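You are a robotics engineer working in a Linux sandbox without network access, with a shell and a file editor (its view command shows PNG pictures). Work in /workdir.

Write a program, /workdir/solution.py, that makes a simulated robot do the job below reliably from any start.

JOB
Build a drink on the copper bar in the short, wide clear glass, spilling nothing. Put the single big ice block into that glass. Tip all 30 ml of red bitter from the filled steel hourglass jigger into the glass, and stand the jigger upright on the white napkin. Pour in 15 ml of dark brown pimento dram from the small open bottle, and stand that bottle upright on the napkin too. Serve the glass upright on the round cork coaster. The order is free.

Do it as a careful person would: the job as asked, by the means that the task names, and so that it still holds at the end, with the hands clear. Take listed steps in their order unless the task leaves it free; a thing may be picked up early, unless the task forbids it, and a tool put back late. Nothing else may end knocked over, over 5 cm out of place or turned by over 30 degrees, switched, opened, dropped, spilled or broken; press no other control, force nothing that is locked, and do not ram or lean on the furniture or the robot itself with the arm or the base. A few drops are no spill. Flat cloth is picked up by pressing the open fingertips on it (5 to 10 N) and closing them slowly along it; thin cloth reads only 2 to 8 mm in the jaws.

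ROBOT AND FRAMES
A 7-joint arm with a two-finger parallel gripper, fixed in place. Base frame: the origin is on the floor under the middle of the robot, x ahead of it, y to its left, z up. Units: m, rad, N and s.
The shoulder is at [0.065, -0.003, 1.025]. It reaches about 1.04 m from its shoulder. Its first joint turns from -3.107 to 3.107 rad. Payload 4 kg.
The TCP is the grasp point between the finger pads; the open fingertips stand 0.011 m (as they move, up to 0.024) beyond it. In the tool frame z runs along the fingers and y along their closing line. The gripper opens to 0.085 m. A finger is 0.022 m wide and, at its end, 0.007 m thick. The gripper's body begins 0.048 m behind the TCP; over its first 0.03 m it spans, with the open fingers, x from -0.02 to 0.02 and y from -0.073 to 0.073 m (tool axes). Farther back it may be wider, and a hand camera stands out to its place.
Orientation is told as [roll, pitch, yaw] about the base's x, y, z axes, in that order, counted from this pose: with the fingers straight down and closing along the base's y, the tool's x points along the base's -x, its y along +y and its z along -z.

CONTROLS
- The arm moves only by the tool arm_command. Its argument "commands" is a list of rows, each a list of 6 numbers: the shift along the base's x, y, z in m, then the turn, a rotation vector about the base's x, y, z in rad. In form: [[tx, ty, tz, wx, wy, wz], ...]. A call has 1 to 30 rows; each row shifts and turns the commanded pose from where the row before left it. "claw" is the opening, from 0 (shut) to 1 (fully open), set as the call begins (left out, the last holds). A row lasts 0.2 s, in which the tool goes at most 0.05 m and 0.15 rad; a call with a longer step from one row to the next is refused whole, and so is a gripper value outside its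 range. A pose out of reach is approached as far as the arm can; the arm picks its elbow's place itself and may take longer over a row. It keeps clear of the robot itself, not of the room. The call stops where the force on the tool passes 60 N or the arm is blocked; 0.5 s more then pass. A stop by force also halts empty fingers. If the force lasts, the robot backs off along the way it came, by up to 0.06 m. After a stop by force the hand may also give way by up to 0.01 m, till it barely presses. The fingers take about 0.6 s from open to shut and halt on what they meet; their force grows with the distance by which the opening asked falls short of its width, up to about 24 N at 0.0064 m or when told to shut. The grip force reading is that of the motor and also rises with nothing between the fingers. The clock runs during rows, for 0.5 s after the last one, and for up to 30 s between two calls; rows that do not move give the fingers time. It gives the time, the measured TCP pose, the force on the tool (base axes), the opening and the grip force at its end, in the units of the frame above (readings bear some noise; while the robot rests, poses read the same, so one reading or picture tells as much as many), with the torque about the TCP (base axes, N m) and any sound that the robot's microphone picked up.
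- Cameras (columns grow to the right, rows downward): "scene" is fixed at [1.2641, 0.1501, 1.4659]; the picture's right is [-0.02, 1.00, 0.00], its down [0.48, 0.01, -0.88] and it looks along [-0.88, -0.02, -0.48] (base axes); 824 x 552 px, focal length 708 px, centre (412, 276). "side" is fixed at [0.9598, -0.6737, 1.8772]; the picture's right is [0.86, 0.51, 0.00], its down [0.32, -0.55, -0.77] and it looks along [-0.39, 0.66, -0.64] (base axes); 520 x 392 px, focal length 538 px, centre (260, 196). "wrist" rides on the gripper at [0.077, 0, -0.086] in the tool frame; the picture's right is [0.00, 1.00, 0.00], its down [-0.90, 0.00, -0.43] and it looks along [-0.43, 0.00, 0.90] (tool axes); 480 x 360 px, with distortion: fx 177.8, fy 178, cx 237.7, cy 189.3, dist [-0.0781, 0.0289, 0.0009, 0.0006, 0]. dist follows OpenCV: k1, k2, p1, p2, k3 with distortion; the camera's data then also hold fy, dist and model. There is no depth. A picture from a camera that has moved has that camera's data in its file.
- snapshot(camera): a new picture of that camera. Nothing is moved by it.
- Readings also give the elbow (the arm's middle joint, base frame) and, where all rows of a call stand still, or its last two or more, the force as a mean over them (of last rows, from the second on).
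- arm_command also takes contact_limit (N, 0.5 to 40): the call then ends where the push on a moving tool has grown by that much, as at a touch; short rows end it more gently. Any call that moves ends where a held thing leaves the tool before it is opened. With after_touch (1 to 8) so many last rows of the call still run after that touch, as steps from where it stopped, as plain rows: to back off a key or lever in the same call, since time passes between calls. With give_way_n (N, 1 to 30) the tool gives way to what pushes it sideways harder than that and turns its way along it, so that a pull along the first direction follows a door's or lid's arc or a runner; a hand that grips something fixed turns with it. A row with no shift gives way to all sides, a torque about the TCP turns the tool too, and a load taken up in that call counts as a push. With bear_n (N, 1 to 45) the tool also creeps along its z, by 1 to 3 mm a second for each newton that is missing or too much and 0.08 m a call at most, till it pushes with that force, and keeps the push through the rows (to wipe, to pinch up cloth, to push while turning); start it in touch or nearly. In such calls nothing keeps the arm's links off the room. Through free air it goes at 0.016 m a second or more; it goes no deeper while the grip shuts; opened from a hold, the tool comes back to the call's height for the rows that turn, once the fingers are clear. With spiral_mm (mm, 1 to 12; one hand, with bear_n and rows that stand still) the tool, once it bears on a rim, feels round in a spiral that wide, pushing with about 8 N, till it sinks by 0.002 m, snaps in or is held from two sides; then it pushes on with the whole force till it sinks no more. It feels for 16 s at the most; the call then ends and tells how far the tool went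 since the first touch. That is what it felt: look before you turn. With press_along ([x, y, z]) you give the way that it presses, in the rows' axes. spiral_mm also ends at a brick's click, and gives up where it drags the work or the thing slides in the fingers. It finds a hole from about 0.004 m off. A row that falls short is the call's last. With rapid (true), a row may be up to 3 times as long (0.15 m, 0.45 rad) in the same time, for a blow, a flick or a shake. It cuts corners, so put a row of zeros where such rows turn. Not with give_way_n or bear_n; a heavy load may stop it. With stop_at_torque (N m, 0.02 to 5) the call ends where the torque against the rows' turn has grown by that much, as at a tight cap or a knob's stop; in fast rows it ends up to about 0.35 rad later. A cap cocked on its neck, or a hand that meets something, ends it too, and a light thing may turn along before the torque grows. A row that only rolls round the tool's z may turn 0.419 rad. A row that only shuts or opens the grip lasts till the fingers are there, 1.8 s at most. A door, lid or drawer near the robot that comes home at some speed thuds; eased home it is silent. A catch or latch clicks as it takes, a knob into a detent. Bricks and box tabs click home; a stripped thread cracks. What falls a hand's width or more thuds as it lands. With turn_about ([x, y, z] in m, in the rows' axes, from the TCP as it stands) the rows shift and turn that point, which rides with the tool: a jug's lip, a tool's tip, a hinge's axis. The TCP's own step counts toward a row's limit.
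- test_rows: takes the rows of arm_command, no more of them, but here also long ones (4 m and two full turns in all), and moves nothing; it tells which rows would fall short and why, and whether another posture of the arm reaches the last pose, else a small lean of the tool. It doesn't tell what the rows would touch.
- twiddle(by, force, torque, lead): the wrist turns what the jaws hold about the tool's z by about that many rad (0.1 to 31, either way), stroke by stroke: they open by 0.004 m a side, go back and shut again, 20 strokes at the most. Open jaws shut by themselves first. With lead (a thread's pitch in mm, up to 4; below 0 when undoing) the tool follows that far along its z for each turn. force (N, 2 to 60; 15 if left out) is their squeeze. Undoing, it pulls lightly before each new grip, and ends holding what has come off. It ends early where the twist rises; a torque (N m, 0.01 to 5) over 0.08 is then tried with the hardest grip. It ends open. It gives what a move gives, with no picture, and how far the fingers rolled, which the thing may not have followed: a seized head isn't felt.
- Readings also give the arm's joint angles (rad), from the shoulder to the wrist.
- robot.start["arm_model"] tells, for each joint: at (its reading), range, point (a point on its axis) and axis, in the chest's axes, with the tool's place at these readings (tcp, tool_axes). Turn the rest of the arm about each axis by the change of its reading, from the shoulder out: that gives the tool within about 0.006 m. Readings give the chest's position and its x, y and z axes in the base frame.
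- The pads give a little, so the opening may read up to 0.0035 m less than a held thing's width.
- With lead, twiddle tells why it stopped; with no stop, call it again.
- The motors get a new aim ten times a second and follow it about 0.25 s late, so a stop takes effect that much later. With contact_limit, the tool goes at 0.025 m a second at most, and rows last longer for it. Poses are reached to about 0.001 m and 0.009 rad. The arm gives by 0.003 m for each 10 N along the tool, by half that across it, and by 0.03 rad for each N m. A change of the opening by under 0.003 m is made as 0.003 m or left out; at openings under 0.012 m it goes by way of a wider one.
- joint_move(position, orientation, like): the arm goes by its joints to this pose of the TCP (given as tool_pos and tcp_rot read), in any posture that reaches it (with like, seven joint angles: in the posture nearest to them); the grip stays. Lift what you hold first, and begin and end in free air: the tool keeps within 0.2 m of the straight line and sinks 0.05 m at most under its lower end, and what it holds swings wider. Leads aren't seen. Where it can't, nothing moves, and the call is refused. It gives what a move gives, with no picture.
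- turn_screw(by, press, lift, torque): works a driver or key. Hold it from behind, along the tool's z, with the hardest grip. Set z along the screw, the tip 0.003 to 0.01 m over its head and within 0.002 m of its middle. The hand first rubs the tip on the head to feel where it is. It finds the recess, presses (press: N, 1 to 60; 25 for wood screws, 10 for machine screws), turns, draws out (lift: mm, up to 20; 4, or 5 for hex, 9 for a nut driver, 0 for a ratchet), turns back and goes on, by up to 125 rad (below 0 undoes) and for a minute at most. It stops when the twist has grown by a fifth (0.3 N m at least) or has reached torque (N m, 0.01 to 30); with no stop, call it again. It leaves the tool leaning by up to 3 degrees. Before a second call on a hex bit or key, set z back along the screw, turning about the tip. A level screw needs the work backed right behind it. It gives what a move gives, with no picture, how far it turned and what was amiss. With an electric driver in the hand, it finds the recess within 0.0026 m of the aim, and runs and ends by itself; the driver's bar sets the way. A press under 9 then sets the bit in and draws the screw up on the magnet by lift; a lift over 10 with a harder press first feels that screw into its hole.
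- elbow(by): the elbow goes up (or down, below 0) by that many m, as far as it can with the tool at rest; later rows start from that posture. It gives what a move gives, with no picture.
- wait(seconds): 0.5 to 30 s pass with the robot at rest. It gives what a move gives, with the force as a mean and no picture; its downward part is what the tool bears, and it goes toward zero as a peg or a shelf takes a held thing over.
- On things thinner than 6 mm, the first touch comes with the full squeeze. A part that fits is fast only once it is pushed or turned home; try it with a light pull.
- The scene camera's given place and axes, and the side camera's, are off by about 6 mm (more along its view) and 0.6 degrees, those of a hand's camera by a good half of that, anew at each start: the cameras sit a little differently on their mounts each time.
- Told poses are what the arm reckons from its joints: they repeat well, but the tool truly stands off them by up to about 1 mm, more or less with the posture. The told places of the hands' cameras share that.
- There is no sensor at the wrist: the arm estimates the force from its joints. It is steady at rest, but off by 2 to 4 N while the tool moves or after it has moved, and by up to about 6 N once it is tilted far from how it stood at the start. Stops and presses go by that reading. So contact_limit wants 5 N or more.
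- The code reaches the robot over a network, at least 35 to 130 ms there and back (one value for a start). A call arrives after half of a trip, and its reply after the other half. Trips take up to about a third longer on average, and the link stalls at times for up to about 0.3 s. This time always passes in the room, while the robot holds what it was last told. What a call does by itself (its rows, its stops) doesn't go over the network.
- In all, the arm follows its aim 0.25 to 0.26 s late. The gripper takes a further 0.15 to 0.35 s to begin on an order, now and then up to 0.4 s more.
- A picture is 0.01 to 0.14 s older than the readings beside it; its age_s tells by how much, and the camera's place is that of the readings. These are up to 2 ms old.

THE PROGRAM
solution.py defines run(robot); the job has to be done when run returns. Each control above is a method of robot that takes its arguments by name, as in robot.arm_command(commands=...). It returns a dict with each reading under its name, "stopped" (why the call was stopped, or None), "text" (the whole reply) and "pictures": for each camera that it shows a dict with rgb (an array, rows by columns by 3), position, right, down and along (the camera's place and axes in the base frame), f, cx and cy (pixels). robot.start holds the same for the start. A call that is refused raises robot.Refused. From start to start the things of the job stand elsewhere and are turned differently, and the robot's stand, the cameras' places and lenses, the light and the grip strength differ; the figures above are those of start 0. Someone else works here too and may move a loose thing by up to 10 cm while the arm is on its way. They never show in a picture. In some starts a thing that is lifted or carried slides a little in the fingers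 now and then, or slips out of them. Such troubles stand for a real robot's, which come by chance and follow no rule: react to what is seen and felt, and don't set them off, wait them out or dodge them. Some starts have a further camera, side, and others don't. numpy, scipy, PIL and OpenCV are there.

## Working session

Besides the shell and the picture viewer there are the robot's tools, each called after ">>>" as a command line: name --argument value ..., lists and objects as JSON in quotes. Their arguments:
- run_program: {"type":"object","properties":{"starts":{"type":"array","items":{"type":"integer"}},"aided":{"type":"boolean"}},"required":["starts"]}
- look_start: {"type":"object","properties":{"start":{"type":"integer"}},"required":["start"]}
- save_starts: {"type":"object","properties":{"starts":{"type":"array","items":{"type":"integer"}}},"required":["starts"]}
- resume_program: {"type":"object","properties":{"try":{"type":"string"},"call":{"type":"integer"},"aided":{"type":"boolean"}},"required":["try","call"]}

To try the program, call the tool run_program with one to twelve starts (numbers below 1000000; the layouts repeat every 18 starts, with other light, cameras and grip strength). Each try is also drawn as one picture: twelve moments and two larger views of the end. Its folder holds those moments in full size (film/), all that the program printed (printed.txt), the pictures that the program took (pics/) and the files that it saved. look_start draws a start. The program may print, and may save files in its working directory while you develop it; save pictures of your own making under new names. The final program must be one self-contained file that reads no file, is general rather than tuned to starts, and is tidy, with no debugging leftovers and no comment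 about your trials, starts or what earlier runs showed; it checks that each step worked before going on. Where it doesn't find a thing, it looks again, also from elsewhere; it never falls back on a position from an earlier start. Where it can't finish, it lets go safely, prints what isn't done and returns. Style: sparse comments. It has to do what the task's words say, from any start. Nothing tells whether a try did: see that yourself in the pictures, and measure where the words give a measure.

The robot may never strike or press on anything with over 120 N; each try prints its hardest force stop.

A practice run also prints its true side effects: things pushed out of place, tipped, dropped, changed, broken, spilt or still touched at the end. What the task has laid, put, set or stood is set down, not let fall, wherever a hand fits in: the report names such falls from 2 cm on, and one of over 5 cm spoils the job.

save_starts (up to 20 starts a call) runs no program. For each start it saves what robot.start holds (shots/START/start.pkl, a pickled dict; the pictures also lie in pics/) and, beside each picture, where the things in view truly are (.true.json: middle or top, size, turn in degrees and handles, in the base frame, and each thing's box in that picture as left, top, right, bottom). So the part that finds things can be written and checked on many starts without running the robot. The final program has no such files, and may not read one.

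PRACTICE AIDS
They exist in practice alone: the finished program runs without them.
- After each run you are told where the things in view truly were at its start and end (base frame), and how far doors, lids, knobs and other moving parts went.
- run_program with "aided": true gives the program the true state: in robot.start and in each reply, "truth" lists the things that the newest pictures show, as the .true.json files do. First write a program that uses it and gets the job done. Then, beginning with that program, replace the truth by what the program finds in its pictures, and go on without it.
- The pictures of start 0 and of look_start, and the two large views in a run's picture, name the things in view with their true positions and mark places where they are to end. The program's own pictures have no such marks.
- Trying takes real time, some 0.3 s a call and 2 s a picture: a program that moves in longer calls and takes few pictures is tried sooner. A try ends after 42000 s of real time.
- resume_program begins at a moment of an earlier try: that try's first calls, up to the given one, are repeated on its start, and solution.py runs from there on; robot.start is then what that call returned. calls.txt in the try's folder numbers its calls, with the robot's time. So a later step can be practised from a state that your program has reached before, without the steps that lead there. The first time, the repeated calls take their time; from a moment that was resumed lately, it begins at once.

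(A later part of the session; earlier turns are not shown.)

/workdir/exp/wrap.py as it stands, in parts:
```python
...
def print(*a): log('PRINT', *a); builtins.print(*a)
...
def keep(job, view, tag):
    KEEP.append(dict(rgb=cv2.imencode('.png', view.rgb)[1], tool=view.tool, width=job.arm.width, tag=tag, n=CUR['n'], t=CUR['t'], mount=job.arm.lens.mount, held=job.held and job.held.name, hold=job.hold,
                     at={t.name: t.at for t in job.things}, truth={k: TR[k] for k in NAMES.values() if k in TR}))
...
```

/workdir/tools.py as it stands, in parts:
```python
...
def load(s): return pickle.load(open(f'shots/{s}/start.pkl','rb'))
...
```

```bash
cd /workdir && cat src/c_see.py
```

```text
# ---------------------------------------------------------------- pictures

BAR = 0.945
GLASS_FLOOR = 0.012
CELL = 0.0025


def sample(image, uv):
    flat = np.clip(uv, -99, 9999).astype(np.float32).reshape(-1, uv.shape[-2], 2)
    parts = [cv2.remap(image, flat[i:i + 30000], None, cv2.INTER_LINEAR) for i in range(0, len(flat), 30000)]
    return np.concatenate(parts).reshape(uv.shape[:-1] + image.shape[2:])


def lattice(*axes):
    return np.stack(np.meshgrid(*axes, indexing="ij"), -1).reshape(-1, len(axes))


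def span(reach, step):
    return step * np.arange(-round(reach / step), round(reach / step) + 1)


def mounted(change):
    return pose(change[:3], turn(change[3:6]))


class Lens:
    """The wrist camera: its optics and its place on the tool."""

    def __init__(self, picture, tool):
        self.K = np.array([[picture["f"], 0, picture["cx"] - 0.5],
                           [0, picture.get("fy", picture["f"]), picture["cy"] - 0.5], [0, 0, 1]])
        self.dist = np.array(picture.get("dist", np.zeros(5)), float)
        axes = np.array([picture["right"], picture["down"], picture["along"]]).T
        self.mount = np.linalg.inv(tool) @ pose(picture["position"], Rotation.from_matrix(axes).as_matrix())
        rows, columns = picture["rgb"].shape[:2]
        pixels = lattice(np.arange(rows), np.arange(columns))[:, None, ::-1].astype(np.float32)
        flat = cv2.undistortPointsIter(pixels, self.K, self.dist, None, None, (3, 30, 1e-6))
        self.rays = np.dstack([flat.reshape(rows, columns, 2), np.ones((rows, columns))])

    def pixels(self, points):
        x, y = np.moveaxis(points[..., :2] / np.maximum(points[..., 2:], 1e-3), -1, 0)
        k1, k2, p1, p2, k3 = self.dist
        r = x * x + y * y
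        gain = 1 + r * (k1 + r * (k2 + r * k3))
        bent = [x * gain + 2 * p1 * x * y + p2 * (r + 2 * x * x), y * gain + p1 * (r + 2 * y * y) + 2 * p2 * x * y]
        return np.stack(bent, -1) * np.diag(self.K)[:2] + self.K[:2, 2]

    @functools.lru_cache(8)
    def past_hand(self, opening):
        """Mask of the pixels that the gripper leaves free."""
        rays, eye = self.rays @ self.mount[:3, :3].T, self.mount[:3, 3]
        free = np.ones(rays.shape[:2], bool)
        for x in np.linspace(-0.014, 0.016, 7):
            hit = eye + rays * (x - eye[0]) / np.minimum(rays[..., :1], -1e-6)
            out, z = np.abs(hit[..., 1]) - opening / 2, hit[..., 2]
            finger = (out > np.minimum(0, z + 0.022) - 0.004) & (out < 0.014 - np.minimum(0, z + 0.012))
            free &= ~(finger & (z < 0.016 + 0.15 * (0.085 - opening)) | (z < -0.045))
        free[:3] = False
        return ndimage.binary_erosion(free, iterations=2)


class View:
    """A wrist picture, with the direction of its edges and of its thin dark lines as doubled angles."""

    def __init__(self, lens, rgb, tool, opening):
        self.lens, self.rgb, self.tool = lens, rgb, tool
        self.free = lens.past_hand(round(opening, 3)).astype(np.float32)
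        self.fields = {}

    @property
    def camera(self):
        return self.tool @ self.lens.mount

    def project(self, points):
        camera = self.camera
        return self.lens.pixels((points - camera[:3, 3]) @ camera[:3, :3])

    def hide(self, thing, at):
        """Leaves out the pixels that a thing covers."""
        around = np.exp(2j * np.pi * np.arange(24) / 24)
        rings = [self.project(place(at, np.c_[around.real * (r + 0.003), around.imag * (r + 0.003), np.full(24, z)]))
                 for z, r in thing.girth]
        for pair in zip(rings, rings[1:]):
            cv2.fillConvexPoly(self.free, cv2.convexHull(np.clip(np.concatenate(pair), -2000, 2000).astype(np.int32)), 0)
        self.fields = {}

    def tone(self):
        return np.log(self.rgb + np.float32(20))

    def field(self, lines):
        if (lines, False) not in self.fields:
            if lines:
                grey = self.tone().mean(-1)
                xx, yy, xy = (ndimage.gaussian_filter(grey, 1.1, order) for order in ((0, 2), (2, 0), (1, 1)))
                across = xx - yy + 2j * xy
                depth = np.clip(xx + yy, 0, np.abs(across))
                across *= depth ** 2 / (depth ** 2 + 0.012 ** 2) / (np.abs(across) + 1e-9)
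            else:
                slope = (cv2.Sobel(self.tone(), -1, 1, 0) + 1j * cv2.Sobel(self.tone(), -1, 0, 1)) / 8
                power = ndimage.gaussian_filter((np.abs(slope) ** 2).mean(-1), 0.7)
                across = ndimage.gaussian_filter((slope ** 2).mean(-1), 0.7) / (power + 0.035 ** 2)
            self.fields[lines, False] = np.dstack([-across.real, -across.imag, np.ones_like(self.free)]) * self.free[..., None]
        return self.fields[lines, False]

    def level_field(self, lines):
        """The field in the directions of a level plane, weighted in favour of steep sight."""
        if (lines, True) not in self.fields:
            field, rays = self.field(lines), self.lens.rays @ self.camera[:3, :3].T
            del self.fields[lines, False]
            ground = (rays[..., 0] + 1j * rays[..., 1]) / np.maximum(-rays[..., 2], 1e-3)
            along = np.sqrt(field[..., 0] + 1j * field[..., 1])
            level = np.gradient(ground, axis=1) * along.real + np.gradient(ground, axis=0) * along.imag
            weight = field[..., 2] * (np.abs(ground) < 2) / (1 + np.abs(ground) ** 2)
            level = (level * np.abs(along) / (np.abs(level) + 1e-12)) ** 2 * weight
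            self.fields[lines, True] = np.dstack([level.real, level.imag, weight]).astype(np.float32)
        return self.fields[lines, True]

    def on_plane(self, image, corner, shape, z):
        camera = self.camera
        x, y, z = np.r_[corner, z] - camera[:3, 3]
        to_camera = camera[:3, :3].T @ [[0, CELL, x], [CELL, 0, y], [0, 0, min(z, -0.01)]]
        maps = cv2.initUndistortRectifyMap(self.lens.K, self.lens.dist, np.linalg.inv(to_camera), np.eye(3),
                                           shape[::-1], cv2.CV_32FC1)
        return cv2.remap(image, *maps, cv2.INTER_LINEAR)

    def colour(self, points):
        """Median colour at those of the points that are in sight, or None."""
        uv = self.project(points)
        seen = sample(self.free, uv) > 0.99
        return np.median(sample(self.rgb, uv)[seen], 0) if seen.mean() > 0.5 else None


class Thing:
    """A thing of the job: radius over height (half the side, if square) and the pose of its foot."""

    def __init__(self, name, profile, least, rim=None, square=False, lines=False, sides=False, grip=None, spout=None):
        self.name, self.profile, self.least = name, np.array(profile) / 1000, least
        self.height, self.radius = self.profile[-1, 0], self.profile[:, 1].max()
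        self.girth = self.profile * [1, 1.35 if square else 1]
        self.rim = rim / 1000 if rim else self.profile[-1, 1]
        self.square, self.lines, self.sides, self.grip, self.spout = square, lines, sides, grip, spout
        self.at = None

    @property
    def xy(self):
        return self.at[:2, 3]

    def posts(self, at):
        """Upright cylinders that enclose it at a pose, as rows of x, y, radius and top."""
        z, r = self.girth.T
        return np.c_[np.tile(at[:2, 3], (len(z) - 1, 1)), np.maximum(r[1:], r[:-1]), z[1:] + at[2, 3]]

    def explains(self, rims):
        """Which of the level circles lie within it, or just above it."""
        inside = norm(rims[:, 1:3] - self.xy, axis=1) + rims[:, 3] < self.girth[:, 1].max() + 0.02
        return inside & (BAR + rims[:, 4] < self.at[2, 3] + self.height + 0.04)

    def holds(self):
        """Tool poses in its own frame by which it can be held, with their costs."""
        return [(cost, pose([-self.grip.back, 0, self.grip.height], aim(0, rad(pitch)))) for cost, pitch in self.grip.pitches]

    def yaws(self, at, count):
        """Turns about its axis after which it can be held in the same way, the hand not facing the robot."""
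        count = 4 if self.square else count
        yaws = 2 * np.pi * np.arange(count) / count
        facing = np.cos(yaws + np.arctan2(at[1, 0], at[0, 0]) - outward(at[:2, 3]))
        return yaws[facing > (-0.55 if self.grip.pitches[0][1] > 30 else -2)]

    def top_edge(self, count=48):
        """Points of the top's outline and their tangents, as complex numbers."""
        if not self.square:
            out = np.exp(2j * np.pi * np.arange(count) / count)
            return out * self.rim, out * 1j
        out = np.repeat([1, 1j, -1, -1j], count // 4)
        return out * self.rim * (1 + 1j * np.tile(np.linspace(-0.75, 0.75, count // 4), 4)), out * 1j

    def outline(self, poses, eye, sides):
        """Points and tangents of the top's edge, and of the silhouette, for each of the poses."""
        top, along = self.top_edge()
        points = np.tile(np.c_[top.real, top.imag, np.full(len(top), self.height)], (len(poses), 1, 1))
        tangents = np.tile(np.c_[along.real, along.imag, np.zeros(len(top))], (len(poses), 1, 1))
        if sides and self.sides:
            eye = place(np.linalg.inv(poses), eye[None])
            z = np.linspace(0.3, 0.98, 36) * self.height
            r = np.interp(z, *self.profile.T)
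            facing = (r + np.gradient(r, z) * (eye[..., 2] - z)) / norm(eye[..., :2], axis=-1)
            for side in (1, -1):
                a = np.arctan2(eye[..., 1], eye[..., 0]) + side * np.arccos(np.clip(facing, -0.95, 0.95))
                flank = np.stack([r * np.cos(a), r * np.sin(a), z + 0 * a], -1)
                points = np.concatenate([points, flank], 1)
                tangents = np.concatenate([tangents, np.gradient(flank, axis=1)], 1)
        return place(poses, points), tangents @ np.swapaxes(poses[:, :3, :3], 1, 2)


def drawn(view, thing, poses, sides):
    """Pixels of the thing's outline in a view, and its unit directions as complex numbers."""
    points, tangents = thing.outline(poses, view.camera[:3, 3], sides)
    uv = view.project(points)
    along = (view.project(points + 1e-3 * tangents) - uv) @ [1, 1j]
    return uv, along / (np.abs(along) + 1e-12)


def agreement(view, thing, poses, sides=False):
    """For each pose, how well the picture's edges run along the thing's outline, and the part in sight."""
    uv, along = drawn(view, thing, poses, sides)
    found = sample(view.field(thing.lines), uv)
    seen = found[..., 2].mean(1)
    fit = ((found[..., 0] - 1j * found[..., 1]) * along ** 2).real.mean(1)
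    return fit / np.maximum(seen, 0.4), seen


def edges_near(view, thing, uv, along, reach):
    """The strongest edge across each point of an outline, and whether there is one."""
    steps = span(reach + 1.5, 0.5)
    across = np.stack([-along.imag, along.real], -1)
    scan = uv[:, None] + steps[:, None] * across[:, None]
    tone = sample(view.tone(), scan)
    if thing.lines:
        strength = 3 * ndimage.gaussian_filter(tone.mean(-1), (0.8, 1.8), (0, 2), mode="nearest")
    else:
        strength = norm(ndimage.gaussian_filter(tone, (0.5, 1.2, 0), (0, 1, 0), mode="nearest"), axis=-1)
    k = np.argmax((strength * np.exp(-0.5 * (steps / reach) ** 2))[:, 2:-2], 1) + 2
    before, peak, after = (strength[np.arange(len(k)), k + i] for i in (-1, 0, 1))
    good = (peak >= np.maximum(np.maximum(before, after), 0.02)) & (sample(view.free, scan).min(1) > 0.99)
    offset = steps[k] + (before - after) / np.minimum(before + after - 2 * peak, -1e-9) / 4 * good
    return uv + offset[:, None] * across, across * good[:, None]


def settle(sights, draw, spread, reaches):
    """Parameters, about zero within spread, for which the drawn outlines lie on the pictures' edges."""
    x = np.zeros(len(spread))
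    for reach in reaches:
        found = [edges_near(view, thing, uv[0], along[0], reach) for (view, thing), (uv, along) in zip(sights, draw(x))]
        edge, across = (np.concatenate(part) for part in zip(*found))

        def miss(x):
            return ((np.concatenate([uv[0] for uv, _ in draw(x)]) - edge) * across).sum(1)

        base = miss(x)
        J = np.array([(miss(x + 0.01 * step) - base) / 0.01 for step in np.diag(spread)]).T
        step = np.zeros(len(x))
        for scale in np.linspace(reach, 0.6, 8):
            weight = 0.7 / (1 + ((base + J @ step) / scale) ** 2)
            step = -np.linalg.solve(J.T * weight @ J + np.eye(len(x)), J.T * weight @ base + x / spread)
        x = x + step * spread
    return x


def nudged(T, x):
    """T shifted on the level by x[:2] and turned about its own place by x[2]; x may be many."""
    x = np.atleast_2d(x)
    out = np.tile(T, (len(x), 1, 1))
    out[:, :2, 3] += x[:, :2]
    out[:, :3, :3] = turn(x[:, 2:3] * UP) @ T[:3, :3]
    return out


def refined(views, thing, at, sides=False):
    def draw(x):
        return [drawn(view, thing, nudged(at, x), sides) for view in views]

    return nudged(at, settle([(view, thing) for view in views], draw, np.array([0.01, 0.01, 0.2]), (3, 2)))[0]


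def calibrate(lens, views, things):
    """Corrects the camera's mount so that flat things lie at one place in all views."""
    mount = lens.mount
    sights = [(view, thing) for thing in things for view in views
              if agreement(view, thing, thing.at[None])[1][0] > 0.5 and norm(thing.xy - view.camera[:2, 3]) < 0.5]
    rims = [thing.rim for thing in things]

    def draw(x):
        lens.mount = mount @ mounted(x)
        own = dict(zip(things, x[6:].reshape(-1, 4)))
        for thing, rim in zip(things, rims):
            thing.rim = rim + own[thing][3]
        return [drawn(view, thing, nudged(thing.at, own[thing]), False) for view, thing in sights]

    x = settle(sights, draw, np.r_[[0.004] * 3, [0.005] * 3, [0.01, 0.01, 0.2, 0.001] * len(things)], (6, 4, 2, 2))
    draw(x)
    for thing, own in zip(things, x[6:].reshape(-1, 4)):
        thing.at = nudged(thing.at, own)[0]


class Patch:
    """A rectangle of the bar, in which level outlines are sought in many views at once."""

    def __init__(self, low, high):
        self.corner = np.array(low)
        self.shape = tuple(fft.next_fast_len(int(n)) for n in (np.array(high) - low) / CELL)

    def spectrum(self, views, z, lines=False, doubt=1.5):
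        total = sum(view.on_plane(view.level_field(lines), self.corner, self.shape, z) for view in views)
        return fft.fft2((total[..., 0] + 1j * total[..., 1]) / (total[..., 2] + doubt))

    def stencil(self, points, tangents):
        fx, fy = (-2j * np.pi * fft.fftfreq(n, CELL)[:, None] for n in self.shape)
        kernel = (np.exp(-fx * points.real) * np.conj(tangents) ** 2) @ np.exp(-fy * points.imag).T
        return (kernel / len(points)).astype(np.complex64)

    def peaks(self, score, least):
        """Local maxima over the patch and any axes before it, the best first."""
        index = np.argwhere((score == ndimage.maximum_filter(score, 9)) & (score > least))
        index = index[np.argsort(-score[tuple(index.T)])]
        return [(tuple(i), self.corner + CELL * i[-2:]) for i in index]

    def candidates(self, views, thing, foot, doubt=1.5):
        """Likely poses of a thing that stands at the height foot, with their scores, the best first."""
        spectrum = self.spectrum(views, foot + thing.height, thing.lines, doubt)
        yaws = rad(np.arange(0, 90, 2 if thing.rim > 0.05 else 6)) if thing.square else [0]
        points, tangents = thing.top_edge(96)
        scores = np.array([fft.ifft2(spectrum * self.stencil(points * spin, tangents * spin)).real
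                           for spin in np.exp(1j * np.array(yaws))])
        best, yaw = scores.max(0), scores.argmax(0)
        return [(best[i], pose(np.r_[xy, foot], turn(yaws[yaw[i]] * UP))) for i, xy in self.peaks(best, 0.08)[:8]]

    def rims(self, views):
        """Level circles above the bar, as rows of score, x, y, radius and height."""
        heights, radii = np.arange(0.03, 0.35, 0.006), np.r_[0.012:0.052:0.002, 0.052:0.096:0.003]
        out = np.exp(2j * np.pi * np.arange(96) / 96)
        stencils = [self.stencil(out * r, out * 1j) * np.float32(min(1, r / 0.03) ** 0.3) for r in radii]
        best, size = [], []
        for h in heights:
            spectrum = self.spectrum(views, BAR + h, doubt=2.5)
            scores = np.array([fft.ifft2(spectrum * s).real for s in stencils[:len(radii) if h < 0.11 else 20]])
            best.append(scores.max(0))
            size.append(scores.argmax(0).astype(np.uint8))
        best, size = np.array(best), np.array(size)
        return np.array([[best[i], *xy, radii[size[i]], heights[i[0]]] for i, xy in self.peaks(best, 0.1)])
```

```bash
cd /workdir && cat src/d_plan.py
```

```text
# ---------------------------------------------------------------- planning

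OPEN = 0.085
CARRY = 0.042
CLEAR = 0.225
COLUMN = [0.06, 0.0, 0.06, 1.1]

# A leg's keys are tool poses. The hand has to keep off its posts, the load (spheres) off load_posts.
Leg = namedtuple("Leg", "keys opening posts load load_posts curve", defaults=(None, None, None))
Route = namedtuple("Route", "cost hold legs first last")


def outward(point):
    return np.arctan2(point[1] - COLUMN[1], point[0] - COLUMN[0])


@functools.lru_cache(None)
def hand_spheres(opening):
    """The gripper, its cameras and the wrist in the tool frame, as rows of x, y, z and radius."""
    y, ahead = opening / 2, 0.013 * (1 - (opening / OPEN) ** 2)
    side = np.array([(x, y + 0.004, z + ahead, 0.007) for x in (-0.005, 0.005) for z in (0.005, -0.008, -0.021)] + [
        (0, y + 0.008, ahead - 0.04, 0.016), (0, 0.035 + 0.48 * y, -0.065, 0.018), (0, 0.033 + 0.45 * y, -0.09, 0.018),
        (0, 0.014, -0.07, 0.022), (-0.043, 0.008, -0.095, 0.018), (-0.043, 0.008, -0.112, 0.018),
        (0.065, 0.028, -0.155, 0.02)])
    middle = [(0.082, 0, -0.097, 0.019), (0.06, 0, -0.11, 0.018), (0.065, 0, -0.155, 0.02), (0, 0, -0.11, 0.038)]
    wrist = [(0, 0, z, 0.046) for z in (-0.16, -0.2, -0.24, -0.28, -0.32)]
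    return np.concatenate([side, side * [1, -1, 1, 1], middle, wrist])


def load_spheres(thing, hold, sag=0.025):
    """A held thing in the tool frame, with room below it in case it slides."""
    profile, around = thing.girth, np.exp(2j * np.pi * np.arange(8) / 8)
    rows = [(c.real, c.imag, z, 0.007) for z in (0.007 - sag, 0.007, thing.height - 0.007)
            for c in around * (np.interp(z, *profile.T) - 0.006)]
    heights = np.arange(profile[0, 1], thing.height - profile[-1, 1], 0.025)
    rows = np.array(rows + [(0, 0, z, np.interp(z, *profile.T)) for z in heights])
    return np.c_[place(np.linalg.inv(hold), rows[:, :3]), rows[:, 3]]


def gaps(centres, radii, posts):
    """Distance from sets of spheres to each upright cylinder, given as a row of x, y, radius and top."""
    centres, posts = centres.astype(np.float32)[..., None], posts.astype(np.float32)
    side = np.sqrt((centres[..., 0, :] - posts[:, 0]) ** 2 + (centres[..., 1, :] - posts[:, 1]) ** 2) - posts[:, 2]
    over = centres[..., 2, :] - posts[:, 3]
    apart = np.sqrt(np.maximum(side, 0) ** 2 + np.maximum(over, 0) ** 2) + np.minimum(np.maximum(side, over), 0)
    return (apart - np.float32(radii).reshape(-1, 1)).min(-2)


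def hand_gap(path, opening, posts):
    hand = hand_spheres(round(opening, 3))
    centres = place(path, hand[:, :3])
    return min(gaps(centres, hand[:, 3], posts).min(), 2 * ((centres[..., 2] - hand[:, 3]).min() - BAR))


def risk(clearance):
    return np.where(clearance > 0.001, np.exp(-np.maximum(clearance, 0) / 0.01), np.inf)


def leg_risk(legs):
    total = 0
    for leg in legs:
        path = np.concatenate([leg.keys[:1], resample(leg.keys, 0.015, 0.1)])
        clearance = hand_gap(path, leg.opening, leg.posts)
        if leg.load is not None and clearance > 0:
            apart = gaps(place(path, leg.load[:, :3]), leg.load[:, 3], leg.load_posts)
            touching = np.maximum(0, 0.006 - apart[0])
            clearance = min(clearance, (apart + touching).min())
        total += float(risk(clearance))
        if np.isinf(total):
            break
    return total


def safest(options, count):
    """The best few of (cost, legs), with their risk added to the cost."""
    best = []
    for cost, legs in sorted(options, key=first):
        if np.isinf(cost) or len(best) == count and cost >= best[-1][0]:
            break
        best = sorted(best + [(cost + leg_risk(legs), legs)], key=first)[:count]
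    return [option for option in best if np.isfinite(option[0])]


def cheapest_way(toll, start, end):
    """The cells of the cheapest way through a grid of tolls."""
    total = np.full(toll.shape, 1e9)
    for _ in range(sum(toll.shape) + 10):
        total[end] = 0
        total = np.minimum(total, ndimage.minimum_filter(total, 3, mode="nearest") + toll)
    cells, moves = [np.array(start)], lattice(*[(0, 1, -1)] * toll.ndim)
    while total[tuple(cells[-1])] > 0:
        around = np.clip(cells[-1] + moves, 0, np.array(toll.shape) - 1)
        cells.append(around[total[tuple(around.T)].argmin()])
    return np.array(cells)


def clutter_posts(rims):
    """Cylinders round what the rims belong to; a small rim high over a faint wide one is a bottle's cap."""
    score, _, _, radius, height = rims.T
    bodies = rims[(score < 0.42) & (radius > 0.027) & (radius < 0.047) & (height > 0.06) & (height < 0.2)]
    posts = []
    for score, x, y, radius, height in rims:
        body = bodies[norm(bodies[:, 1:3] - [x, y], axis=1) < 0.009, 0].max(initial=0)
        if 0.035 < height < 0.22 and score > 0.2:
            posts.append([x, y, max(radius + 0.002, 0.03 * (height > 0.15)), BAR + height + 0.005])
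        elif height >= 0.22 and 0.013 < radius < 0.019 and score + 0.25 * body > 0.175 and (body or score > 0.2):
            posts.append([x, y, 0.044, BAR + height + 0.02])
    return np.array(posts).reshape(-1, 4)


def backed_off(T, grip):
    return shifted(T, grip.rise * UP - grip.reach * T[:3, 2])


def ways_up(T, opening):
    """Key poses that lift the empty hand clear of everything on the bar, with their costs."""
    hand, out, ways = hand_spheres(round(opening, 3)), outward(T[:2, 3]), []
    for cost, lean, pull in ((0, 0, 0), (0.03, 22, 0), (0.05, 0, 0.08), (0.06, 22, 0.08)):
        top = pose(T[:3, 3] - pull * heading(out), turn(rad(lean) * heading(out - np.pi / 2)) @ T[:3, :3])
        rise = max(0.02, BAR + CLEAR - (place(top, hand[:, :3])[:, 2] - hand[:, 3]).min())
        ways.append((cost, [T, shifted(T, 0.02 * UP), shifted(top, rise * UP)]))
    return ways


def pouring(thing, glass, az, roll, hold, tilt):
    """Tool pose with the thing tilted by degrees towards az, rolled about its axis, and its lip nearing the glass."""
    (height, lip), tilt = thing.profile[-1], rad(tilt)
    upto = min(tilt, np.pi / 2)
    back = thing.spout.back + max(0, thing.spout.stay - height * np.sin(upto) - lip * np.cos(upto))
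    z = np.linspace(0, height, 60)
    r = np.interp(z, *thing.profile.T) - lip
    ahead = (z - height) * np.sin(tilt) + r * np.cos(tilt) - back
    above = (z - height) * np.cos(tilt) - r * np.sin(tilt)
    over_rim = glass.at[2, 3] + glass.height + 0.007 - above - 3 * np.maximum(0, -glass.radius - 0.007 - ahead)
    level = max(over_rim.max(), BAR + CARRY - above.min())
    axes = turn(az * UP) @ turn([0, tilt, 0])
    return pose(np.r_[glass.xy, level] - heading(az) * back - axes @ [lip, 0, height], axes @ turn(roll * UP)) @ hold


class Planner:
    """Chooses among ways of moving by their clearance and by the arm's freedom along them."""

    def __init__(self, chain, things):
        self.chain, self.things = chain, things
        self.clutter = np.zeros((0, 4))

    def posts(self, *spare):
        standing = [thing for thing in self.things if thing not in spare and thing.at is not None]
        return np.concatenate([self.clutter, [COLUMN]] + [thing.posts(thing.at) for thing in standing])

    def forearm_gap(self, Q):
        points = self.chain.forward(Q.reshape(-1, 7))[1]
        centres = np.stack([points[:, 5] + part * (points[:, 3] - points[:, 5]) for part in (0.17, 0.34)], 1)
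        return gaps(centres, 0.05, self.posts()).reshape(Q.shape[:-2] + (-1,)).min(-1)

    def joint_gap(self, a, b, opening):
        Q = np.linspace(a, b, 25)
        return min(hand_gap(self.chain.forward(Q)[0], opening, self.posts()), self.forearm_gap(Q))

    def followed(self, trials):
        """Of routes with further legs, those that the arm can follow, the best first."""
        if not trials:
            return []
        paths = [resample([key for leg in legs for key in leg.keys], 0.04, 0.15) for _, legs in trials]
        Q, freedom = self.chain.follow(np.array([route.last for route, _ in trials]), paths)
        extra = np.where(freedom > 0.03, 0.6 * np.exp(-np.abs(freedom) / 0.07), np.inf) + risk(self.forearm_gap(Q))
        return sorted([route._replace(cost=route.cost + more, legs=route.legs + legs, last=q[-1])
                       for (route, legs), more, q in zip(trials, extra, Q) if np.isfinite(more)], key=first)

    def begun(self, errands, hold):
        """Routes through the errands, given as (cost, legs), from each posture that serves."""
        if not errands:
            return []
        index, postures = self.chain.postures([legs[0].keys[0] for _, legs in errands])
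        return self.followed([(Route(errands[i][0], hold, [], q, q), errands[i][1]) for i, q in zip(index, postures)])

    def carry(self, thing, hold, start, goal):
        """A leg and its cost that take a held thing between two tool poses: low, and round things if it can."""
        def raised(T):
            return shifted(T, max(0, BAR + CARRY - (T @ np.linalg.inv(hold))[2, 3]) * UP)

        load, posts = load_spheres(thing, hold), self.posts(thing)
        near = gaps(place(start, load[:, :3]), load[:, 3], posts)
        away = np.r_[start[:2, 3] - posts[near.argmin(), :2], 0]
        loose = shifted(start, 0.008 * UP + away / norm(away) * np.clip(0.012 - near.min(), 0, 0.012))
        line = np.concatenate([[raised(loose)], resample([raised(loose), raised(goal)], 0.02, 0.1, parts=3)])
        aside = np.cross(UP, goal[:3, 3] - start[:3, 3] + 1e-6)
        bulge, rise = np.meshgrid(span(0.175, 0.025), np.arange(0, 0.19, 0.025), indexing="ij")
        shifts = bulge[..., None] * aside / norm(aside) + rise[..., None] * UP
        spheres = np.concatenate([hand_spheres(thing.grip.width), load])
        close = posts[norm(posts[:, None, :2] - line[:, :2, 3], axis=-1).min(1) < 0.45]
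        clearance = gaps(place(line, spheres[:, :3])[:, None, None] + shifts[:, :, None], spheres[:, 3], close).min(-1)
        stretch = norm(place(line, self.chain.wrist[None])[:, None] + shifts - self.chain.points[1], axis=-1)
        toll = (0.02 + 0.5 * np.exp(-np.maximum(clearance, -0.03) / 0.012) + 0.5 * rise + 0.02 * (rise > 0) + 0.05 * np.abs(bulge)
                + 30 * np.maximum(0, np.maximum(0.265 - stretch, stretch - 0.715)))
        middle = len(bulge) // 2
        cells = cheapest_way(toll, (0, middle, 0), (len(line) - 1, middle, 0))
        along = ndimage.gaussian_filter1d(cells[:, 0] * 1.0, 0.8, mode="nearest")
        smooth = ndimage.gaussian_filter1d(shifts[cells[:, 1], cells[:, 2]], 0.8, axis=0, mode="nearest")
        keys = [shifted(line[int(i)], shift + (i % 1) * (line[1, :3, 3] - line[0, :3, 3])) for i, shift in zip(along, smooth)]
        for key, i in zip(keys, along):
            key[:3, :3] = turn((i % 1) * difference(line[0], line[1])[3:]) @ key[:3, :3]
        leg = Leg([start, loose, line[0], *keys[1:-1], line[-1], goal], thing.grip.width, posts, load, posts)
        top = smooth[:, 2].max()
        return leg_risk([leg]) + 3 * top + 0.2 * (top > 0.005) + 0.01 * len(cells), leg

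    def onward(self, thing, routes, stages):
        """The best of the routes after all stages; a stage lists errands for a hold, and the thing is carried to them."""
        known = {}
        for breadth in (8, 24):
            reached = varied(routes, 2 * breadth)
            for stage in stages:
                trials = []
                for route in reached:
                    tool, key = route.legs[-1].keys[-1], (stage, route.hold.tobytes())
                    if key not in known:
                        known[key] = varied(self.begun(stage(route.hold), route.hold), 999, 1)
                    ways = [difference(tool, errand.legs[0].keys[0]) for errand in known[key]]
                    costs = [errand.cost + 0.05 * norm(way[3:]) + 0.1 * norm(way[:3]) for errand, way in zip(known[key], ways)]
                    for i in np.argsort(costs)[:breadth]:
                        legs = known[key][i].legs
                        trip = (tool.tobytes(), legs[0].keys[0].tobytes())
                        if trip not in known:
                            known[trip] = self.carry(thing, route.hold, tool, legs[0].keys[0])
                        cost, carry = known[trip]
                        trials += [(route._replace(cost=route.cost + costs[i] + cost), [carry] + legs)] * int(np.isfinite(cost))
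                reached = varied(self.followed(trials), 2 * breadth)
            if reached:
                return reached[0]
        return None

    def pick_up(self, thing, stages):
        """A route from high up: a leg down to the thing, one that puts the fingers round it, and the stages."""
        grip, routes, posts, others = thing.grip, [], self.posts(), self.posts(thing)
        for cost, hold in thing.holds():
            errands = []
            for yaw in thing.yaws(thing.at, 48):
                grasp = nudged(thing.at, [0, 0, yaw])[0] @ hold
                before = backed_off(grasp, grip)
                errands += safest([(cost + more, [Leg(keys[::-1], grip.opening, posts), Leg([before, grasp], grip.opening, others)])
                                   for more, keys in ways_up(before, grip.opening)], 4)
            routes += [route._replace(cost=route.cost + 0.3 * (route.first[5] < 0)) for route in self.begun(errands, hold)]
        return self.onward(thing, sorted(routes, key=first), stages)

    def standing(self, thing, spots):
        """A stage that stands the thing on one of the spots, given as (cost, foot), and lifts the hand off."""
        def errands(hold):
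            grip, others, found = thing.grip, self.posts(thing), []
            for cost, foot in spots:
                for yaw in thing.yaws(pose(foot), 12):
                    goal = pose(foot, turn(yaw * UP)) @ hold
                    back = backed_off(goal, grip)
                    down = Leg([shifted(goal, (CARRY - 0.006) * UP), goal], grip.release, others, load_spheres(thing, hold), others)
                    posts = np.concatenate([others, thing.posts(pose(foot))])
                    cost_down = cost + leg_risk([down, Leg([goal, back], grip.release, others)])
                    ups = [(cost_down + more, [Leg(keys, grip.release, posts)]) for more, keys in ways_up(back, grip.release)]
                    found += [(total, [down] + up) for total, up in safest(ups, 2)]
            return found

        return errands

    def tipping(self, thing, glass):
        """A stage that tilts the thing over the glass and back."""
        def errands(hold):
            posts, far, load, found = self.posts(thing), self.posts(thing, glass), load_spheres(thing, hold), []
            for cost, roll in thing.spout.rolls:
                for hand in outward(glass.xy) + rad(span(120, 7.5)):
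                    curve = functools.partial(pouring, thing, glass, hand - rad(roll), rad(roll))
                    keys = [curve(hold, tilt) for tilt in np.linspace(thing.spout.least, thing.spout.most, 8)]
                    leg = Leg(keys, thing.grip.width, posts, load, far, curve)
                    found += [(total, [leg._replace(keys=keys + keys[-2::-1])]) for total, _ in safest([(cost, [leg])], 1)]
            return found

        return errands

    def sinking(self, thing, glass):
        """A stage that lifts the thing over the glass, lowers it to the floor and draws the fingers out."""
        def errands(hold):
            grip, posts, far, found = thing.grip, self.posts(thing), self.posts(thing, glass), []
            for yaw in outward(glass.xy) + rad(span(165, 30)):
                goal = pose(glass.at[:3, 3] + GLASS_FLOOR * UP, turn(yaw * UP)) @ hold
                over = shifted(goal, (glass.height - GLASS_FLOOR + 0.032) * UP)
                out = backed_off(goal, grip)
                up = safest([(more, [Leg(keys, grip.release, posts)]) for more, keys in ways_up(out, grip.release)[::3]], 2)
                for side in rad(span(150, 60)):
                    beside = shifted(over, 0.09 * heading(side))
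                    low = shifted(beside, (BAR + CARRY - glass.at[2, 3] - glass.height - 0.032) * UP)
                    legs = [Leg([low, beside, over], grip.width, posts, load_spheres(thing, hold), posts),
                            Leg([over, goal], grip.release, far)]
                    cost = leg_risk(legs)
                    found += [(cost + more, legs + leg) for more, leg in up if np.isfinite(cost)]
            return found

        return errands


def varied(routes, count, each=2):
    """The first routes, with only a few for any one pair of poses at which their last legs begin and end."""
    seen, kept = Counter(), []
    for route in routes:
        key = route.legs[-1].keys[0].tobytes() + route.legs[-1].keys[-1].tobytes() + route.legs[0].keys[-1].tobytes()
        seen[key] += 1
        if seen[key] <= each and len(kept) < count:
            kept.append(route)
    return kept
```

```bash
cd /workdir && ls runs | tail -8; ls runs/019_start0; grep -v "TRUTH moved \(ice cube\|dropper\|salt\)" runs/019_start0/log.txt | cut -c1-220 | head -120
```

```text
018_start29
018_start30
018_start31
018_start32
018_start34
018_start35
019_start0
019_start2
calls.txt
film
film.png
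keep.pkl
log.txt
pics
printed.txt
solution.py
survey.pkl
[1 0.0 0] REFUSED joint_move it found no way there; nothing moved
[2 0.0 0] REFUSED joint_move it found no way there; nothing moved
[3 0.0 0] REFUSED joint_move it found no way there; nothing moved
[4 0.0 0] REFUSED joint_move it found no way there; nothing moved
[74 76.3 98] REFUSED joint_move it found no way there; nothing moved
[75 76.3 98] REFUSED joint_move it found no way there; nothing moved
[76 76.3 99] REFUSED joint_move it found no way there; nothing moved
[115 138.9 167] seek gla [-0.3 -0.4] 36 ['0.36*1.00', '0.18*0.50', '0.17*0.50']
[115 138.9 167] seek bot [-1.2  1.2] 36 ['0.53*1.00', '0.29*1.00', '0.16*1.00']
[115 138.9 168] seek jig [-1.3  0.6] 36 ['0.54*1.00', '0.35*0.71', '0.35*0.50']
[115 138.9 169] seek ice [-1.3 -0.7] 36 ['0.58*1.00', '0.23*1.00', '0.23*1.00']
[115 138.9 169] survey coa [-0.5 -0.2] nap [-1.5 -1.2] gla [-0.3 -0.4] bot [-1.2  1.2] jig [-1.3  0.6] ice [-1.3 -0.7] 28
[115 138.9 171] PLAN glass 0.66 [0.19, 0.05, 0.05, 0.0, 0.19] [ 0.411  0.205 -0.009  1.191  0.002  1.746  0.077] 2.2s
[119 165.1 195] confirm glass 0.57 seen 1.00 [-0.3 -0.4] -> [-0.4 -0.9]  z 0.237
[121 166.6 197] confirm glass 0.55 seen 1.00 [-0.4 -0.9] -> [-0.4 -0.6]  z 0.183
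[123 168.3 199] confirm glass 0.62 seen 1.00 [-0.4 -0.6] -> [-0.9 -1.1]  z 0.110
[126 174.2 206] took glass 0.0752
[128 177.4 211] confirm coaster 0.49 seen 1.00 [-0.5 -0.2] -> [-0.4 -0.6] held z 0.102
[130 181.8 218] STOP stopped in row 11: the force on the tool changed by as much as was asked; the commanded pose now lies on the row's line, as far along as the tool got [] [0.5202, 0.0191, 1.0105] [0.6, 1.3, 1.6] 0.074
[130 181.8 218] lowered to -0.5 w 0.0744
[134 187.4 224] confirm glass 0.83 seen 1.00 [-2.4 -1.6] -> [-1.2 -1.4]  z 0.247
[134 187.4 224] set down; q off plan by 0.03
[134 187.4 228] PLAN bottle 1.84 [0.22, 0.06, 0.06, 0.07, 0.04, 0.0, 0.22] [-1.847 -0.06  -0.7    2.089 -1.406  1.184  1.955] 4.1s
[138 199.0 240] confirm bottle 0.58 seen 0.82 [-1.2  1.2] -> [-1.6 -1.1]  z 0.251
[140 200.5 242] confirm bottle 0.66 seen 0.97 [-1.6 -1.1] -> [-1.2 -1.1]  z 0.210
[142 202.3 245] confirm bottle 0.73 seen 1.00 [-1.2 -1.1] -> [-2.3 -1.5]  z 0.150
[145 209.5 253] took bottle 0.0804
[147 212.5 259] confirm glass 0.65 seen 1.00 [-1.2 -1.4] -> [-2.  -1.5] held z 0.123
[149 215.2 264] confirm glass 0.72 seen 0.29 [-2.  -1.5] -> [-2.  -1.5] held z 0.111
[153 226.3 283] INHAND bottle [ 2.9 -0.7 -1.6] dtilt 1 w 0.0796
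[153 226.3 283] confirm napkin 0.00 seen 0.00 [-1.5 -1.2] -> [-1.5 -1.2] held z 0.110
[155 230.6 290] STOP stopped in row 11: the force on the tool changed by as much as was asked; the commanded pose now lies on the row's line, as far along as the tool got [] [0.6645, 0.4276, 1.0218] [1.3, -1.7, -4.0] 0.0
[155 230.6 290] lowered to 2.8 w 0.0796
[159 236.4 297] confirm bottle 0.57 seen 0.86 [-1.8 -3.4] -> [-1.  -3.8]  z 0.251
[159 236.4 297] set down; q off plan by 0.05
[159 236.4 303] PLAN jigger 1.68 [0.27, 0.0, 0.1, 0.3, 0.1, 0.0, 0.27] [ 0.17   0.048 -1.326  1.835  1.057  1.356 -1.761] 6.4s
[165 257.0 323] confirm jigger 0.47 seen 1.00 [-1.3  0.6] -> [ 0.4 -1.7]  z 0.242
[167 258.7 325] confirm jigger 0.55 seen 1.00 [ 0.4 -1.7] -> [-0.2 -1.7]  z 0.176
[169 260.5 327] confirm jigger 0.76 seen 1.00 [-0.2 -1.7] -> [-1.  -1.4]  z 0.089
[172 266.7 334] took jigger 0.0232
[174 270.9 362] confirm glass 0.00 seen 0.00 [-2.  -1.5] -> [-2.  -1.5] held z 0.092
[176 273.2 377] confirm glass 0.66 seen 0.29 [-2.  -1.5] -> [-2.  -1.5] held z 0.096
[179 280.5 435] confirm napkin 0.46 seen 0.21 [-1.5 -1.2] -> [-1.5 -1.2] held z 0.092
[181 284.9 442] STOP stopped in row 11: the force on the tool changed by as much as was asked; the commanded pose now lies on the row's line, as far along as the tool got [] [0.5696, 0.3552, 1.0014] [1.0, -1.0, 2.0] 0.02
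[181 284.9 442] lowered to 0.4 w 0.0232
[185 290.5 449] confirm jigger 0.85 seen 1.00 [-1.6 -1.2] -> [-0.6 -1.1]  z 0.242
[185 290.5 449] set down; q off plan by 0.12
[185 290.5 451] PLAN ice block 1.29 [0.05, 0.0, 0.13, 0.5, 0.04, 0.21] [ 0.094  0.506 -0.395  0.903  0.33   1.227 -0.474] 1.8s
[189 298.2 458] confirm ice block 0.74 seen 1.00 [-1.3 -0.7] -> [-0.2 -0.5]  z 0.247
[191 299.8 461] confirm ice block 0.91 seen 1.00 [-0.2 -0.5] -> [-0.8 -1. ]  z 0.187
[193 301.5 463] confirm ice block 0.80 seen 1.00 [-0.8 -1. ] -> [ 0.1 -0.2]  z 0.108
[196 307.6 469] took ice block 0.046
[198 310.4 474] confirm glass 0.26 seen 0.13 [-2.  -1.5] -> [-2.  -1.5] held z 0.100
[200 312.9 479] confirm glass 0.94 seen 0.43 [-2.  -1.5] -> [-2.  -1.5] held z 0.178
[202 318.9 488] STOP stopped in row 20: the force on the tool changed by as much as was asked; the commanded pose now lies on the row's line, as far along as the tool got [] [0.5201, 0.0195, 1.0497] [1.6, 0.7, 0.9] 0.046
[203 320.1 490] STOP stopped in row 3: the force on the tool changed by as much as was asked; the commanded pose now lies on the row's line, as far along as the tool got [] [0.5199, 0.0194, 1.0498] [0.6, 0.8, 1.5] 0.046
[203 320.1 490] lowered to 28.8 w 0.046
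[207 326.1 497] confirm ice block 0.83 seen 1.00 [-3.   0.5] -> [-0.6 -0. ]  z 0.246
[207 326.1 497] set down; q off plan by 0.06
[222 338.7 512] seek coa [-0.7 -0. ] 5 ['0.45*1.00', '0.19*1.00', '0.19*1.00']
[237 352.8 529] seek nap [-1.5 -2. ] 10 ['0.55*1.00', '0.32*1.00', '0.31*1.00']
[237 352.8 529] seek gla [-1.1 -0.5] 10 ['0.45*1.00', '0.13*1.00', '0.11*1.00']
[237 352.8 529] seek bot [-1.6 -1.4] 10 ['0.51*1.00', '0.26*1.00', '0.16*1.00']
[252 365.7 544] seek jig [-1.5 -1.5] 15 ['0.61*1.00', '0.25*1.00', '0.16*1.00']
[252 365.7 544] seek ice [-0.7 -0.3] 15 ['0.58*1.00', '0.21*1.00', '0.21*1.00']
[252 365.7 544] PRINT The drink is built and served.
[252 365.7 544] END
```

```bash
cd /workdir && grep -v "TRUTH moved \(ice cube\|dropper\|salt\)" runs/019_start2/log.txt | cut -c1-200 | sed -n '5,200p' | grep -v "^.*confirm" ; python - <<'E'
import pickle
for s in (0,2):
    K=pickle.load(open(f'runs/019_start{s}/keep.pkl','rb'))
    print(K[0]['truth'].get('ice block'), K[-1]['truth']['ice block'], K[-1]['truth']['rocks glass'])
E
cat exp/e12.py; ls exp
```

```text
[74 72.3 96] REFUSED joint_move it found no way there; nothing moved
[75 72.3 96] REFUSED joint_move it found no way there; nothing moved
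[114 136.1 165] seek gla [-0.7 -0.8] 36 ['0.31*1.00', '0.16*0.50', '0.15*0.50']
[114 136.1 166] seek bot [-1.7 -1.4] 36 ['0.44*1.00', '0.16*1.00', '0.14*1.00']
[114 136.1 166] seek jig [-0.2  0.8] 36 ['0.49*1.00', '0.34*0.50', '0.31*0.50']
[114 136.1 167] seek ice [-0.6 -1.1] 36 ['0.56*1.00', '0.23*1.00', '0.20*1.00']
[114 136.1 167] survey coa [-0.  -1.5] nap [-1.1 -1.7] gla [-0.7 -0.8] bot [-1.7 -1.4] jig [-0.2  0.8] ice [-0.6 -1.1] 19
[114 136.1 170] PLAN glass 1.95 [0.22, 0.08, 0.55, 0.03, 0.22] [ 0.64   0.378  0.697  1.047  0.024  1.803 -1.58 ] 2.4s
[125 166.6 198] took glass 0.076
[129 174.6 210] STOP stopped in row 11: the force on the tool changed by as much as was asked; the commanded pose now lies on the row's line, as far along as the tool got [] [0.6298, -0.0696, 1.011] [
[129 174.6 210] lowered to 0.0 w 0.076
[133 180.1 216] set down; q off plan by 0.04
[133 180.1 220] PLAN bottle 1.69 [0.22, 0.04, 0.08, 0.04, 0.08, 0.0, 0.22] [-0.186  0.112  0.597  1.943 -1.845  0.4    1.943] 4.1s
[144 207.3 248] took bottle 0.0788
[154 229.6 287] STOP stopped in row 11: the force on the tool changed by as much as was asked; the commanded pose now lies on the row's line, as far along as the tool got [] [0.7949, 0.2456, 1.0202] [
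[154 229.6 287] lowered to 1.2 w 0.0788
[158 236.1 295] set down; q off plan by 0.20
[158 236.1 300] PLAN jigger 2.11 [0.27, 0.0, 0.15, 0.3, 0.1, 0.01, 0.27] [-0.522  0.02  -0.438  1.83  -1.025  1.173  1.646] 5.2s
[169 258.5 327] took jigger 0.0232
[172 266.0 377] INHAND jigger [ 2.5  0.  -5.6] dtilt 5 w 0.0239
[174 268.0 391] INHAND jigger [ 2.2 -0.  -6.3] dtilt 5 w 0.0239
[177 275.8 452] INHAND jigger [ 1.9  0.3 -6.7] dtilt 5 w 0.0239
[179 279.7 470] STOP stopped in row 10: the force on the tool changed by as much as was asked; the commanded pose now lies on the row's line, as far along as the tool got [] [0.6975, 0.1801, 1.0093] [
[180 280.8 473] STOP stopped in row 3: the force on the tool changed by as much as was asked; the commanded pose now lies on the row's line, as far along as the tool got [] [0.6971, 0.1802, 1.0092] [-
[180 280.8 473] lowered to 8.2 w 0.0239
[184 286.3 495] set down; q off plan by 0.85
[184 286.3 498] PLAN ice block 1.13 [0.05, 0.01, 0.14, 0.5, 0.01, 0.19] [ 0.005  0.417 -0.08   0.907  0.041  1.435 -1.634] 3.1s
[195 314.7 527] took ice block 0.0461
[199 319.7 535] INHAND ice block [-1.2  0.3 -4.6] dtilt 1 w 0.0461
[201 325.6 544] STOP stopped in row 21: the force on the tool changed by as much as was asked; the commanded pose now lies on the row's line, as far along as the tool got [] [0.6295, -0.0711, 1.0498] 
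[202 326.8 546] STOP stopped in row 3: the force on the tool changed by as much as was asked; the commanded pose now lies on the row's line, as far along as the tool got [] [0.6295, -0.071, 1.0498] [-
[202 326.8 546] lowered to 28.8 w 0.0461
[206 332.0 552] set down; q off plan by 0.05
[221 346.9 568] seek coa [-1.2 -1.8] 5 ['0.40*1.00', '0.18*1.00', '0.18*1.00']
[236 360.5 584] seek nap [-0.8 -1.6] 10 ['0.53*1.00', '0.26*1.00', '0.26*1.00']
[236 360.5 584] seek gla [-0.5 -1.6] 10 ['0.50*1.00', '0.11*1.00', '0.10*1.00']
[236 360.5 584] seek bot [-0.9 -1.9] 10 ['0.53*1.00', '0.16*1.00', '0.14*1.00']
[251 372.8 598] seek jig [-1.2 -0.6] 15 ['0.66*1.00', '0.21*1.00', '0.17*1.00']
[251 372.8 598] seek ice [-0.5  0.2] 15 ['0.59*1.00', '0.21*1.00', '0.20*1.00']
[251 372.8 598] PRINT The drink is built and served.
[251 372.8 598] END
{'name': 'ice block', 'centre': [0.704, 0.167, 0.976], 'size': [0.046, 0.046, 0.062], 'yaw': -93.0, 'tilt': 0, 'foot_top_z': [0.945, 1.007], 'when': 165.1, 'n': 119} {'name': 'ice block', 'centre': [0.523, 0.019, 0.994], 'size': [0.046, 0.046, 0.062], 'yaw': -88.0, 'tilt': 0, 'foot_top_z': [0.963, 1.025], 'when': 326.1, 'n': 207} {'name': 'rocks glass', 'centre': [0.522, 0.02, 0.992], 'size': [0.077, 0.075, 0.083], 'yaw': 96.0, 'tilt': 0, 'foot_top_z': [0.951, 1.034], 'when': 326.1, 'n': 207}
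{'name': 'ice block', 'centre': [0.65, 0.03, 0.976], 'size': [0.046, 0.046, 0.062], 'yaw': 90.0, 'tilt': 0, 'foot_top_z': [0.945, 1.007], 'when': 157.9, 'n': 118} {'name': 'ice block', 'centre': [0.629, -0.071, 0.994], 'size': [0.046, 0.046, 0.062], 'yaw': 84.0, 'tilt': 0, 'foot_top_z': [0.963, 1.025], 'when': 332.0, 'n': 206} {'name': 'rocks glass', 'centre': [0.629, -0.07, 0.992], 'size': [0.077, 0.075, 0.083], 'yaw': 108.0, 'tilt': 0, 'foot_top_z': [0.951, 1.034], 'when': 332.0, 'n': 206}
LIN=(np.arange(256)/255.)**2.2
def gauge(p,g):
    xx,yy=np.mgrid[-.031:.031:.001,-.031:.031:.001]; m=xx**2+yy**2<.031**2
    P=np.r_[g[:2],Z+0.02]+np.stack([xx[m],yy[m],0*xx[m]],1); uv=project(p,P).round().astype(int)
    ok=(uv[:,1]>4)&(uv[:,1]<355)&(uv[:,0]>=0)&(uv[:,0]<480)&(np.abs(uv[:,0]-238)>48)
    return np.log(LIN[p['rgb'][uv[ok,1],uv[ok,0]]]+1e-3).mean(0),ok.mean()
def run(robot):
    t0=time.time(); a=Arm(robot); a.verbose=False; k=start_no()//18
    stop=[0.25,0.45,0.65,0.85,1.05,1.25][k%6]; print('stop',stop)
    a.snap('scene','start')
    g=a.T('rocks glass'); R=aim(rad(135),0)
    a.jm(pose([g[0],g[1],1.19],R))
    for _ in range(3):
        a.snap(); g=a.T('rocks glass'); T=pose([g[0],g[1],1.07],R)
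        if norm(T[:3,3]-a.cmd[:3,3])<0.003: break
        a.go(pose([g[0],g[1],max(1.07,a.cmd[2,3])],R),T)
    a.go(pose([g[0],g[1],1.005],R),still=2); a.grip(0); print('grip',a.r['width'],a.r['gripper_force']); a.snap(); c=a.T('coaster')
    a.by([0,0,0.02]); a.go(pose([c[0],c[1]+0.05,1.025],R),pose([c[0],c[1],1.025],R),v=0.02); a.snap(); c=a.T('coaster'); a.go(pose([c[0],c[1],1.025],R))
    a.by([0,0,-0.03],v=0.004,contact_limit=6); a.grip(1); a.by([0,0,0.2]); a.snap('wrist','empty'); a.snap('scene','empty')
    g=a.T('rocks glass'); print(a.truth['rocks glass'],time.time()-t0)
    al=rad(70 if k%12<6 else 77); ga=rad(14); zg=0.068; hold=pose([-0.004,0,zg],aim(0,al)); az=rad(75); beta=rad(-42)
    b=np.array([.489,-.184,1.04])
    def keys(b):
        G=pose(np.r_[b[:2],Z],turn(ga*UP))@hold; pre=shifted(G,-G[:3,2]*0.056); return G,pre,shifted(pre,[0,0,0.19])
    G,pre,top=keys(b); up=shifted(G,[0,0,0.03])
    P=lambda t:tilted(BOT,hold,az,beta,rad(t),g,-0.006,Z+0.089)
    q=a.plan([top,pre,G,up]+[P(t) for t in (30,40,60,80,94)])
    a.jm(top,q); a.snap()
    if norm(a.T('pimento dram bottle')-b)>0.003: print('bottle moved',a.T('pimento dram bottle')); return
    a.go(pre,still=1); a.snap('wrist','pre')
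    if norm(a.T('pimento dram bottle')-b)>0.003: print('bottle moved',a.T('pimento dram bottle')); return
    a.go(G,v=0.008,still=2); a.grip(0)
    def rep(tag,sc=False):
        if sc: a.snap('scene',tag)
        p=a.snap('wrist',tag); col,part=gauge(p,g)
        t=a.truth['pimento dram bottle']; T=a.pose(); print(tag,a.r['t'],round(time.time()-t0),np.round(T[:3,:3].T@(a.T('pimento dram bottle')-T[:3,3])*1e3,1),t['tilt'],a.r['width'],np.round(col,2),round(part,2),a.r['stopped']); a.save()
        if a.r['stopped']: raise SystemExit
        return col[0]
    rep('grip'); a.go(up,P(30),v=0.02,w=0.08); rep(30); g=a.T('rocks glass')
    a.go(*[P(t) for t in np.arange(32,65,2)],w=0.08); rep(64,True); g=a.T('rocks glass')
    a.go(*[P(t) for t in np.arange(65,85,1)],w=0.05); c0=rep(84); t=84; last=0
    for n in range(45):
        if last<0.04: t+=1.0 if t<87 else 0.6; a.rows([P(t)])
        elif still>=3: t+=0.6; a.rows([P(t)]); still=0
        else: a.robot.wait(seconds=0.5)
        A=c0-rep(round(t,1))
        if A<0.02: c0-=A*0.7
        still=still+1 if n and A-last<0.06 and last>=0.04 else 0
        last=A
        if A>stop or t>99: break
    a.rows([P(t-3),P(t-8),P(t-14),P(t-20),P(68),P(64)]); rep('back',True); a.rows([],5); rep('settled',True)
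    a.go(*[P(t) for t in np.arange(62,29,-2)],up,shifted(G,[0,0,0.01]),w=0.12)
    a.by([0,0,-0.02],v=0.004,contact_limit=8); a.grip(1); a.go(pre,v=0.015); a.go(top)
    R=aim(rad(60),0); T=pose([g[0],g[1],1.2],R); e=[.7,.1,1.3]
    keys=[T,pose([g[0],g[1],1.011],R),T,pose(e,aim(rad(60),rad(60))),pose(e,aim(rad(60),rad(122)))]
    a.jm(T,a.plan(keys)); a.snap('wrist','final'); a.snap('scene','final'); g=a.T('rocks glass')
    a.go(pose([g[0],g[1],1.08],R)); a.snap('wrist','near'); g=a.T('rocks glass')
    a.go(pose([g[0],g[1],1.08],R),pose([g[0],g[1],1.011],R),still=2); a.grip(0); a.snap('wrist','held'); a.save()
    a.go(*keys[2:],v=0.04,w=0.14,still=10); a.show(); a.snap('wrist','dumped'); print(a.r['t'],time.time()-t0,time.ctime())
    a.save()
base.py
base2.py
dry.py
e1.py
e10.py
e11.py
e12.py
e13.py
e2.py
e3.py
e4.py
e5.py
e6.py
e7.py
e8.py
e9.py
wrap.py
```

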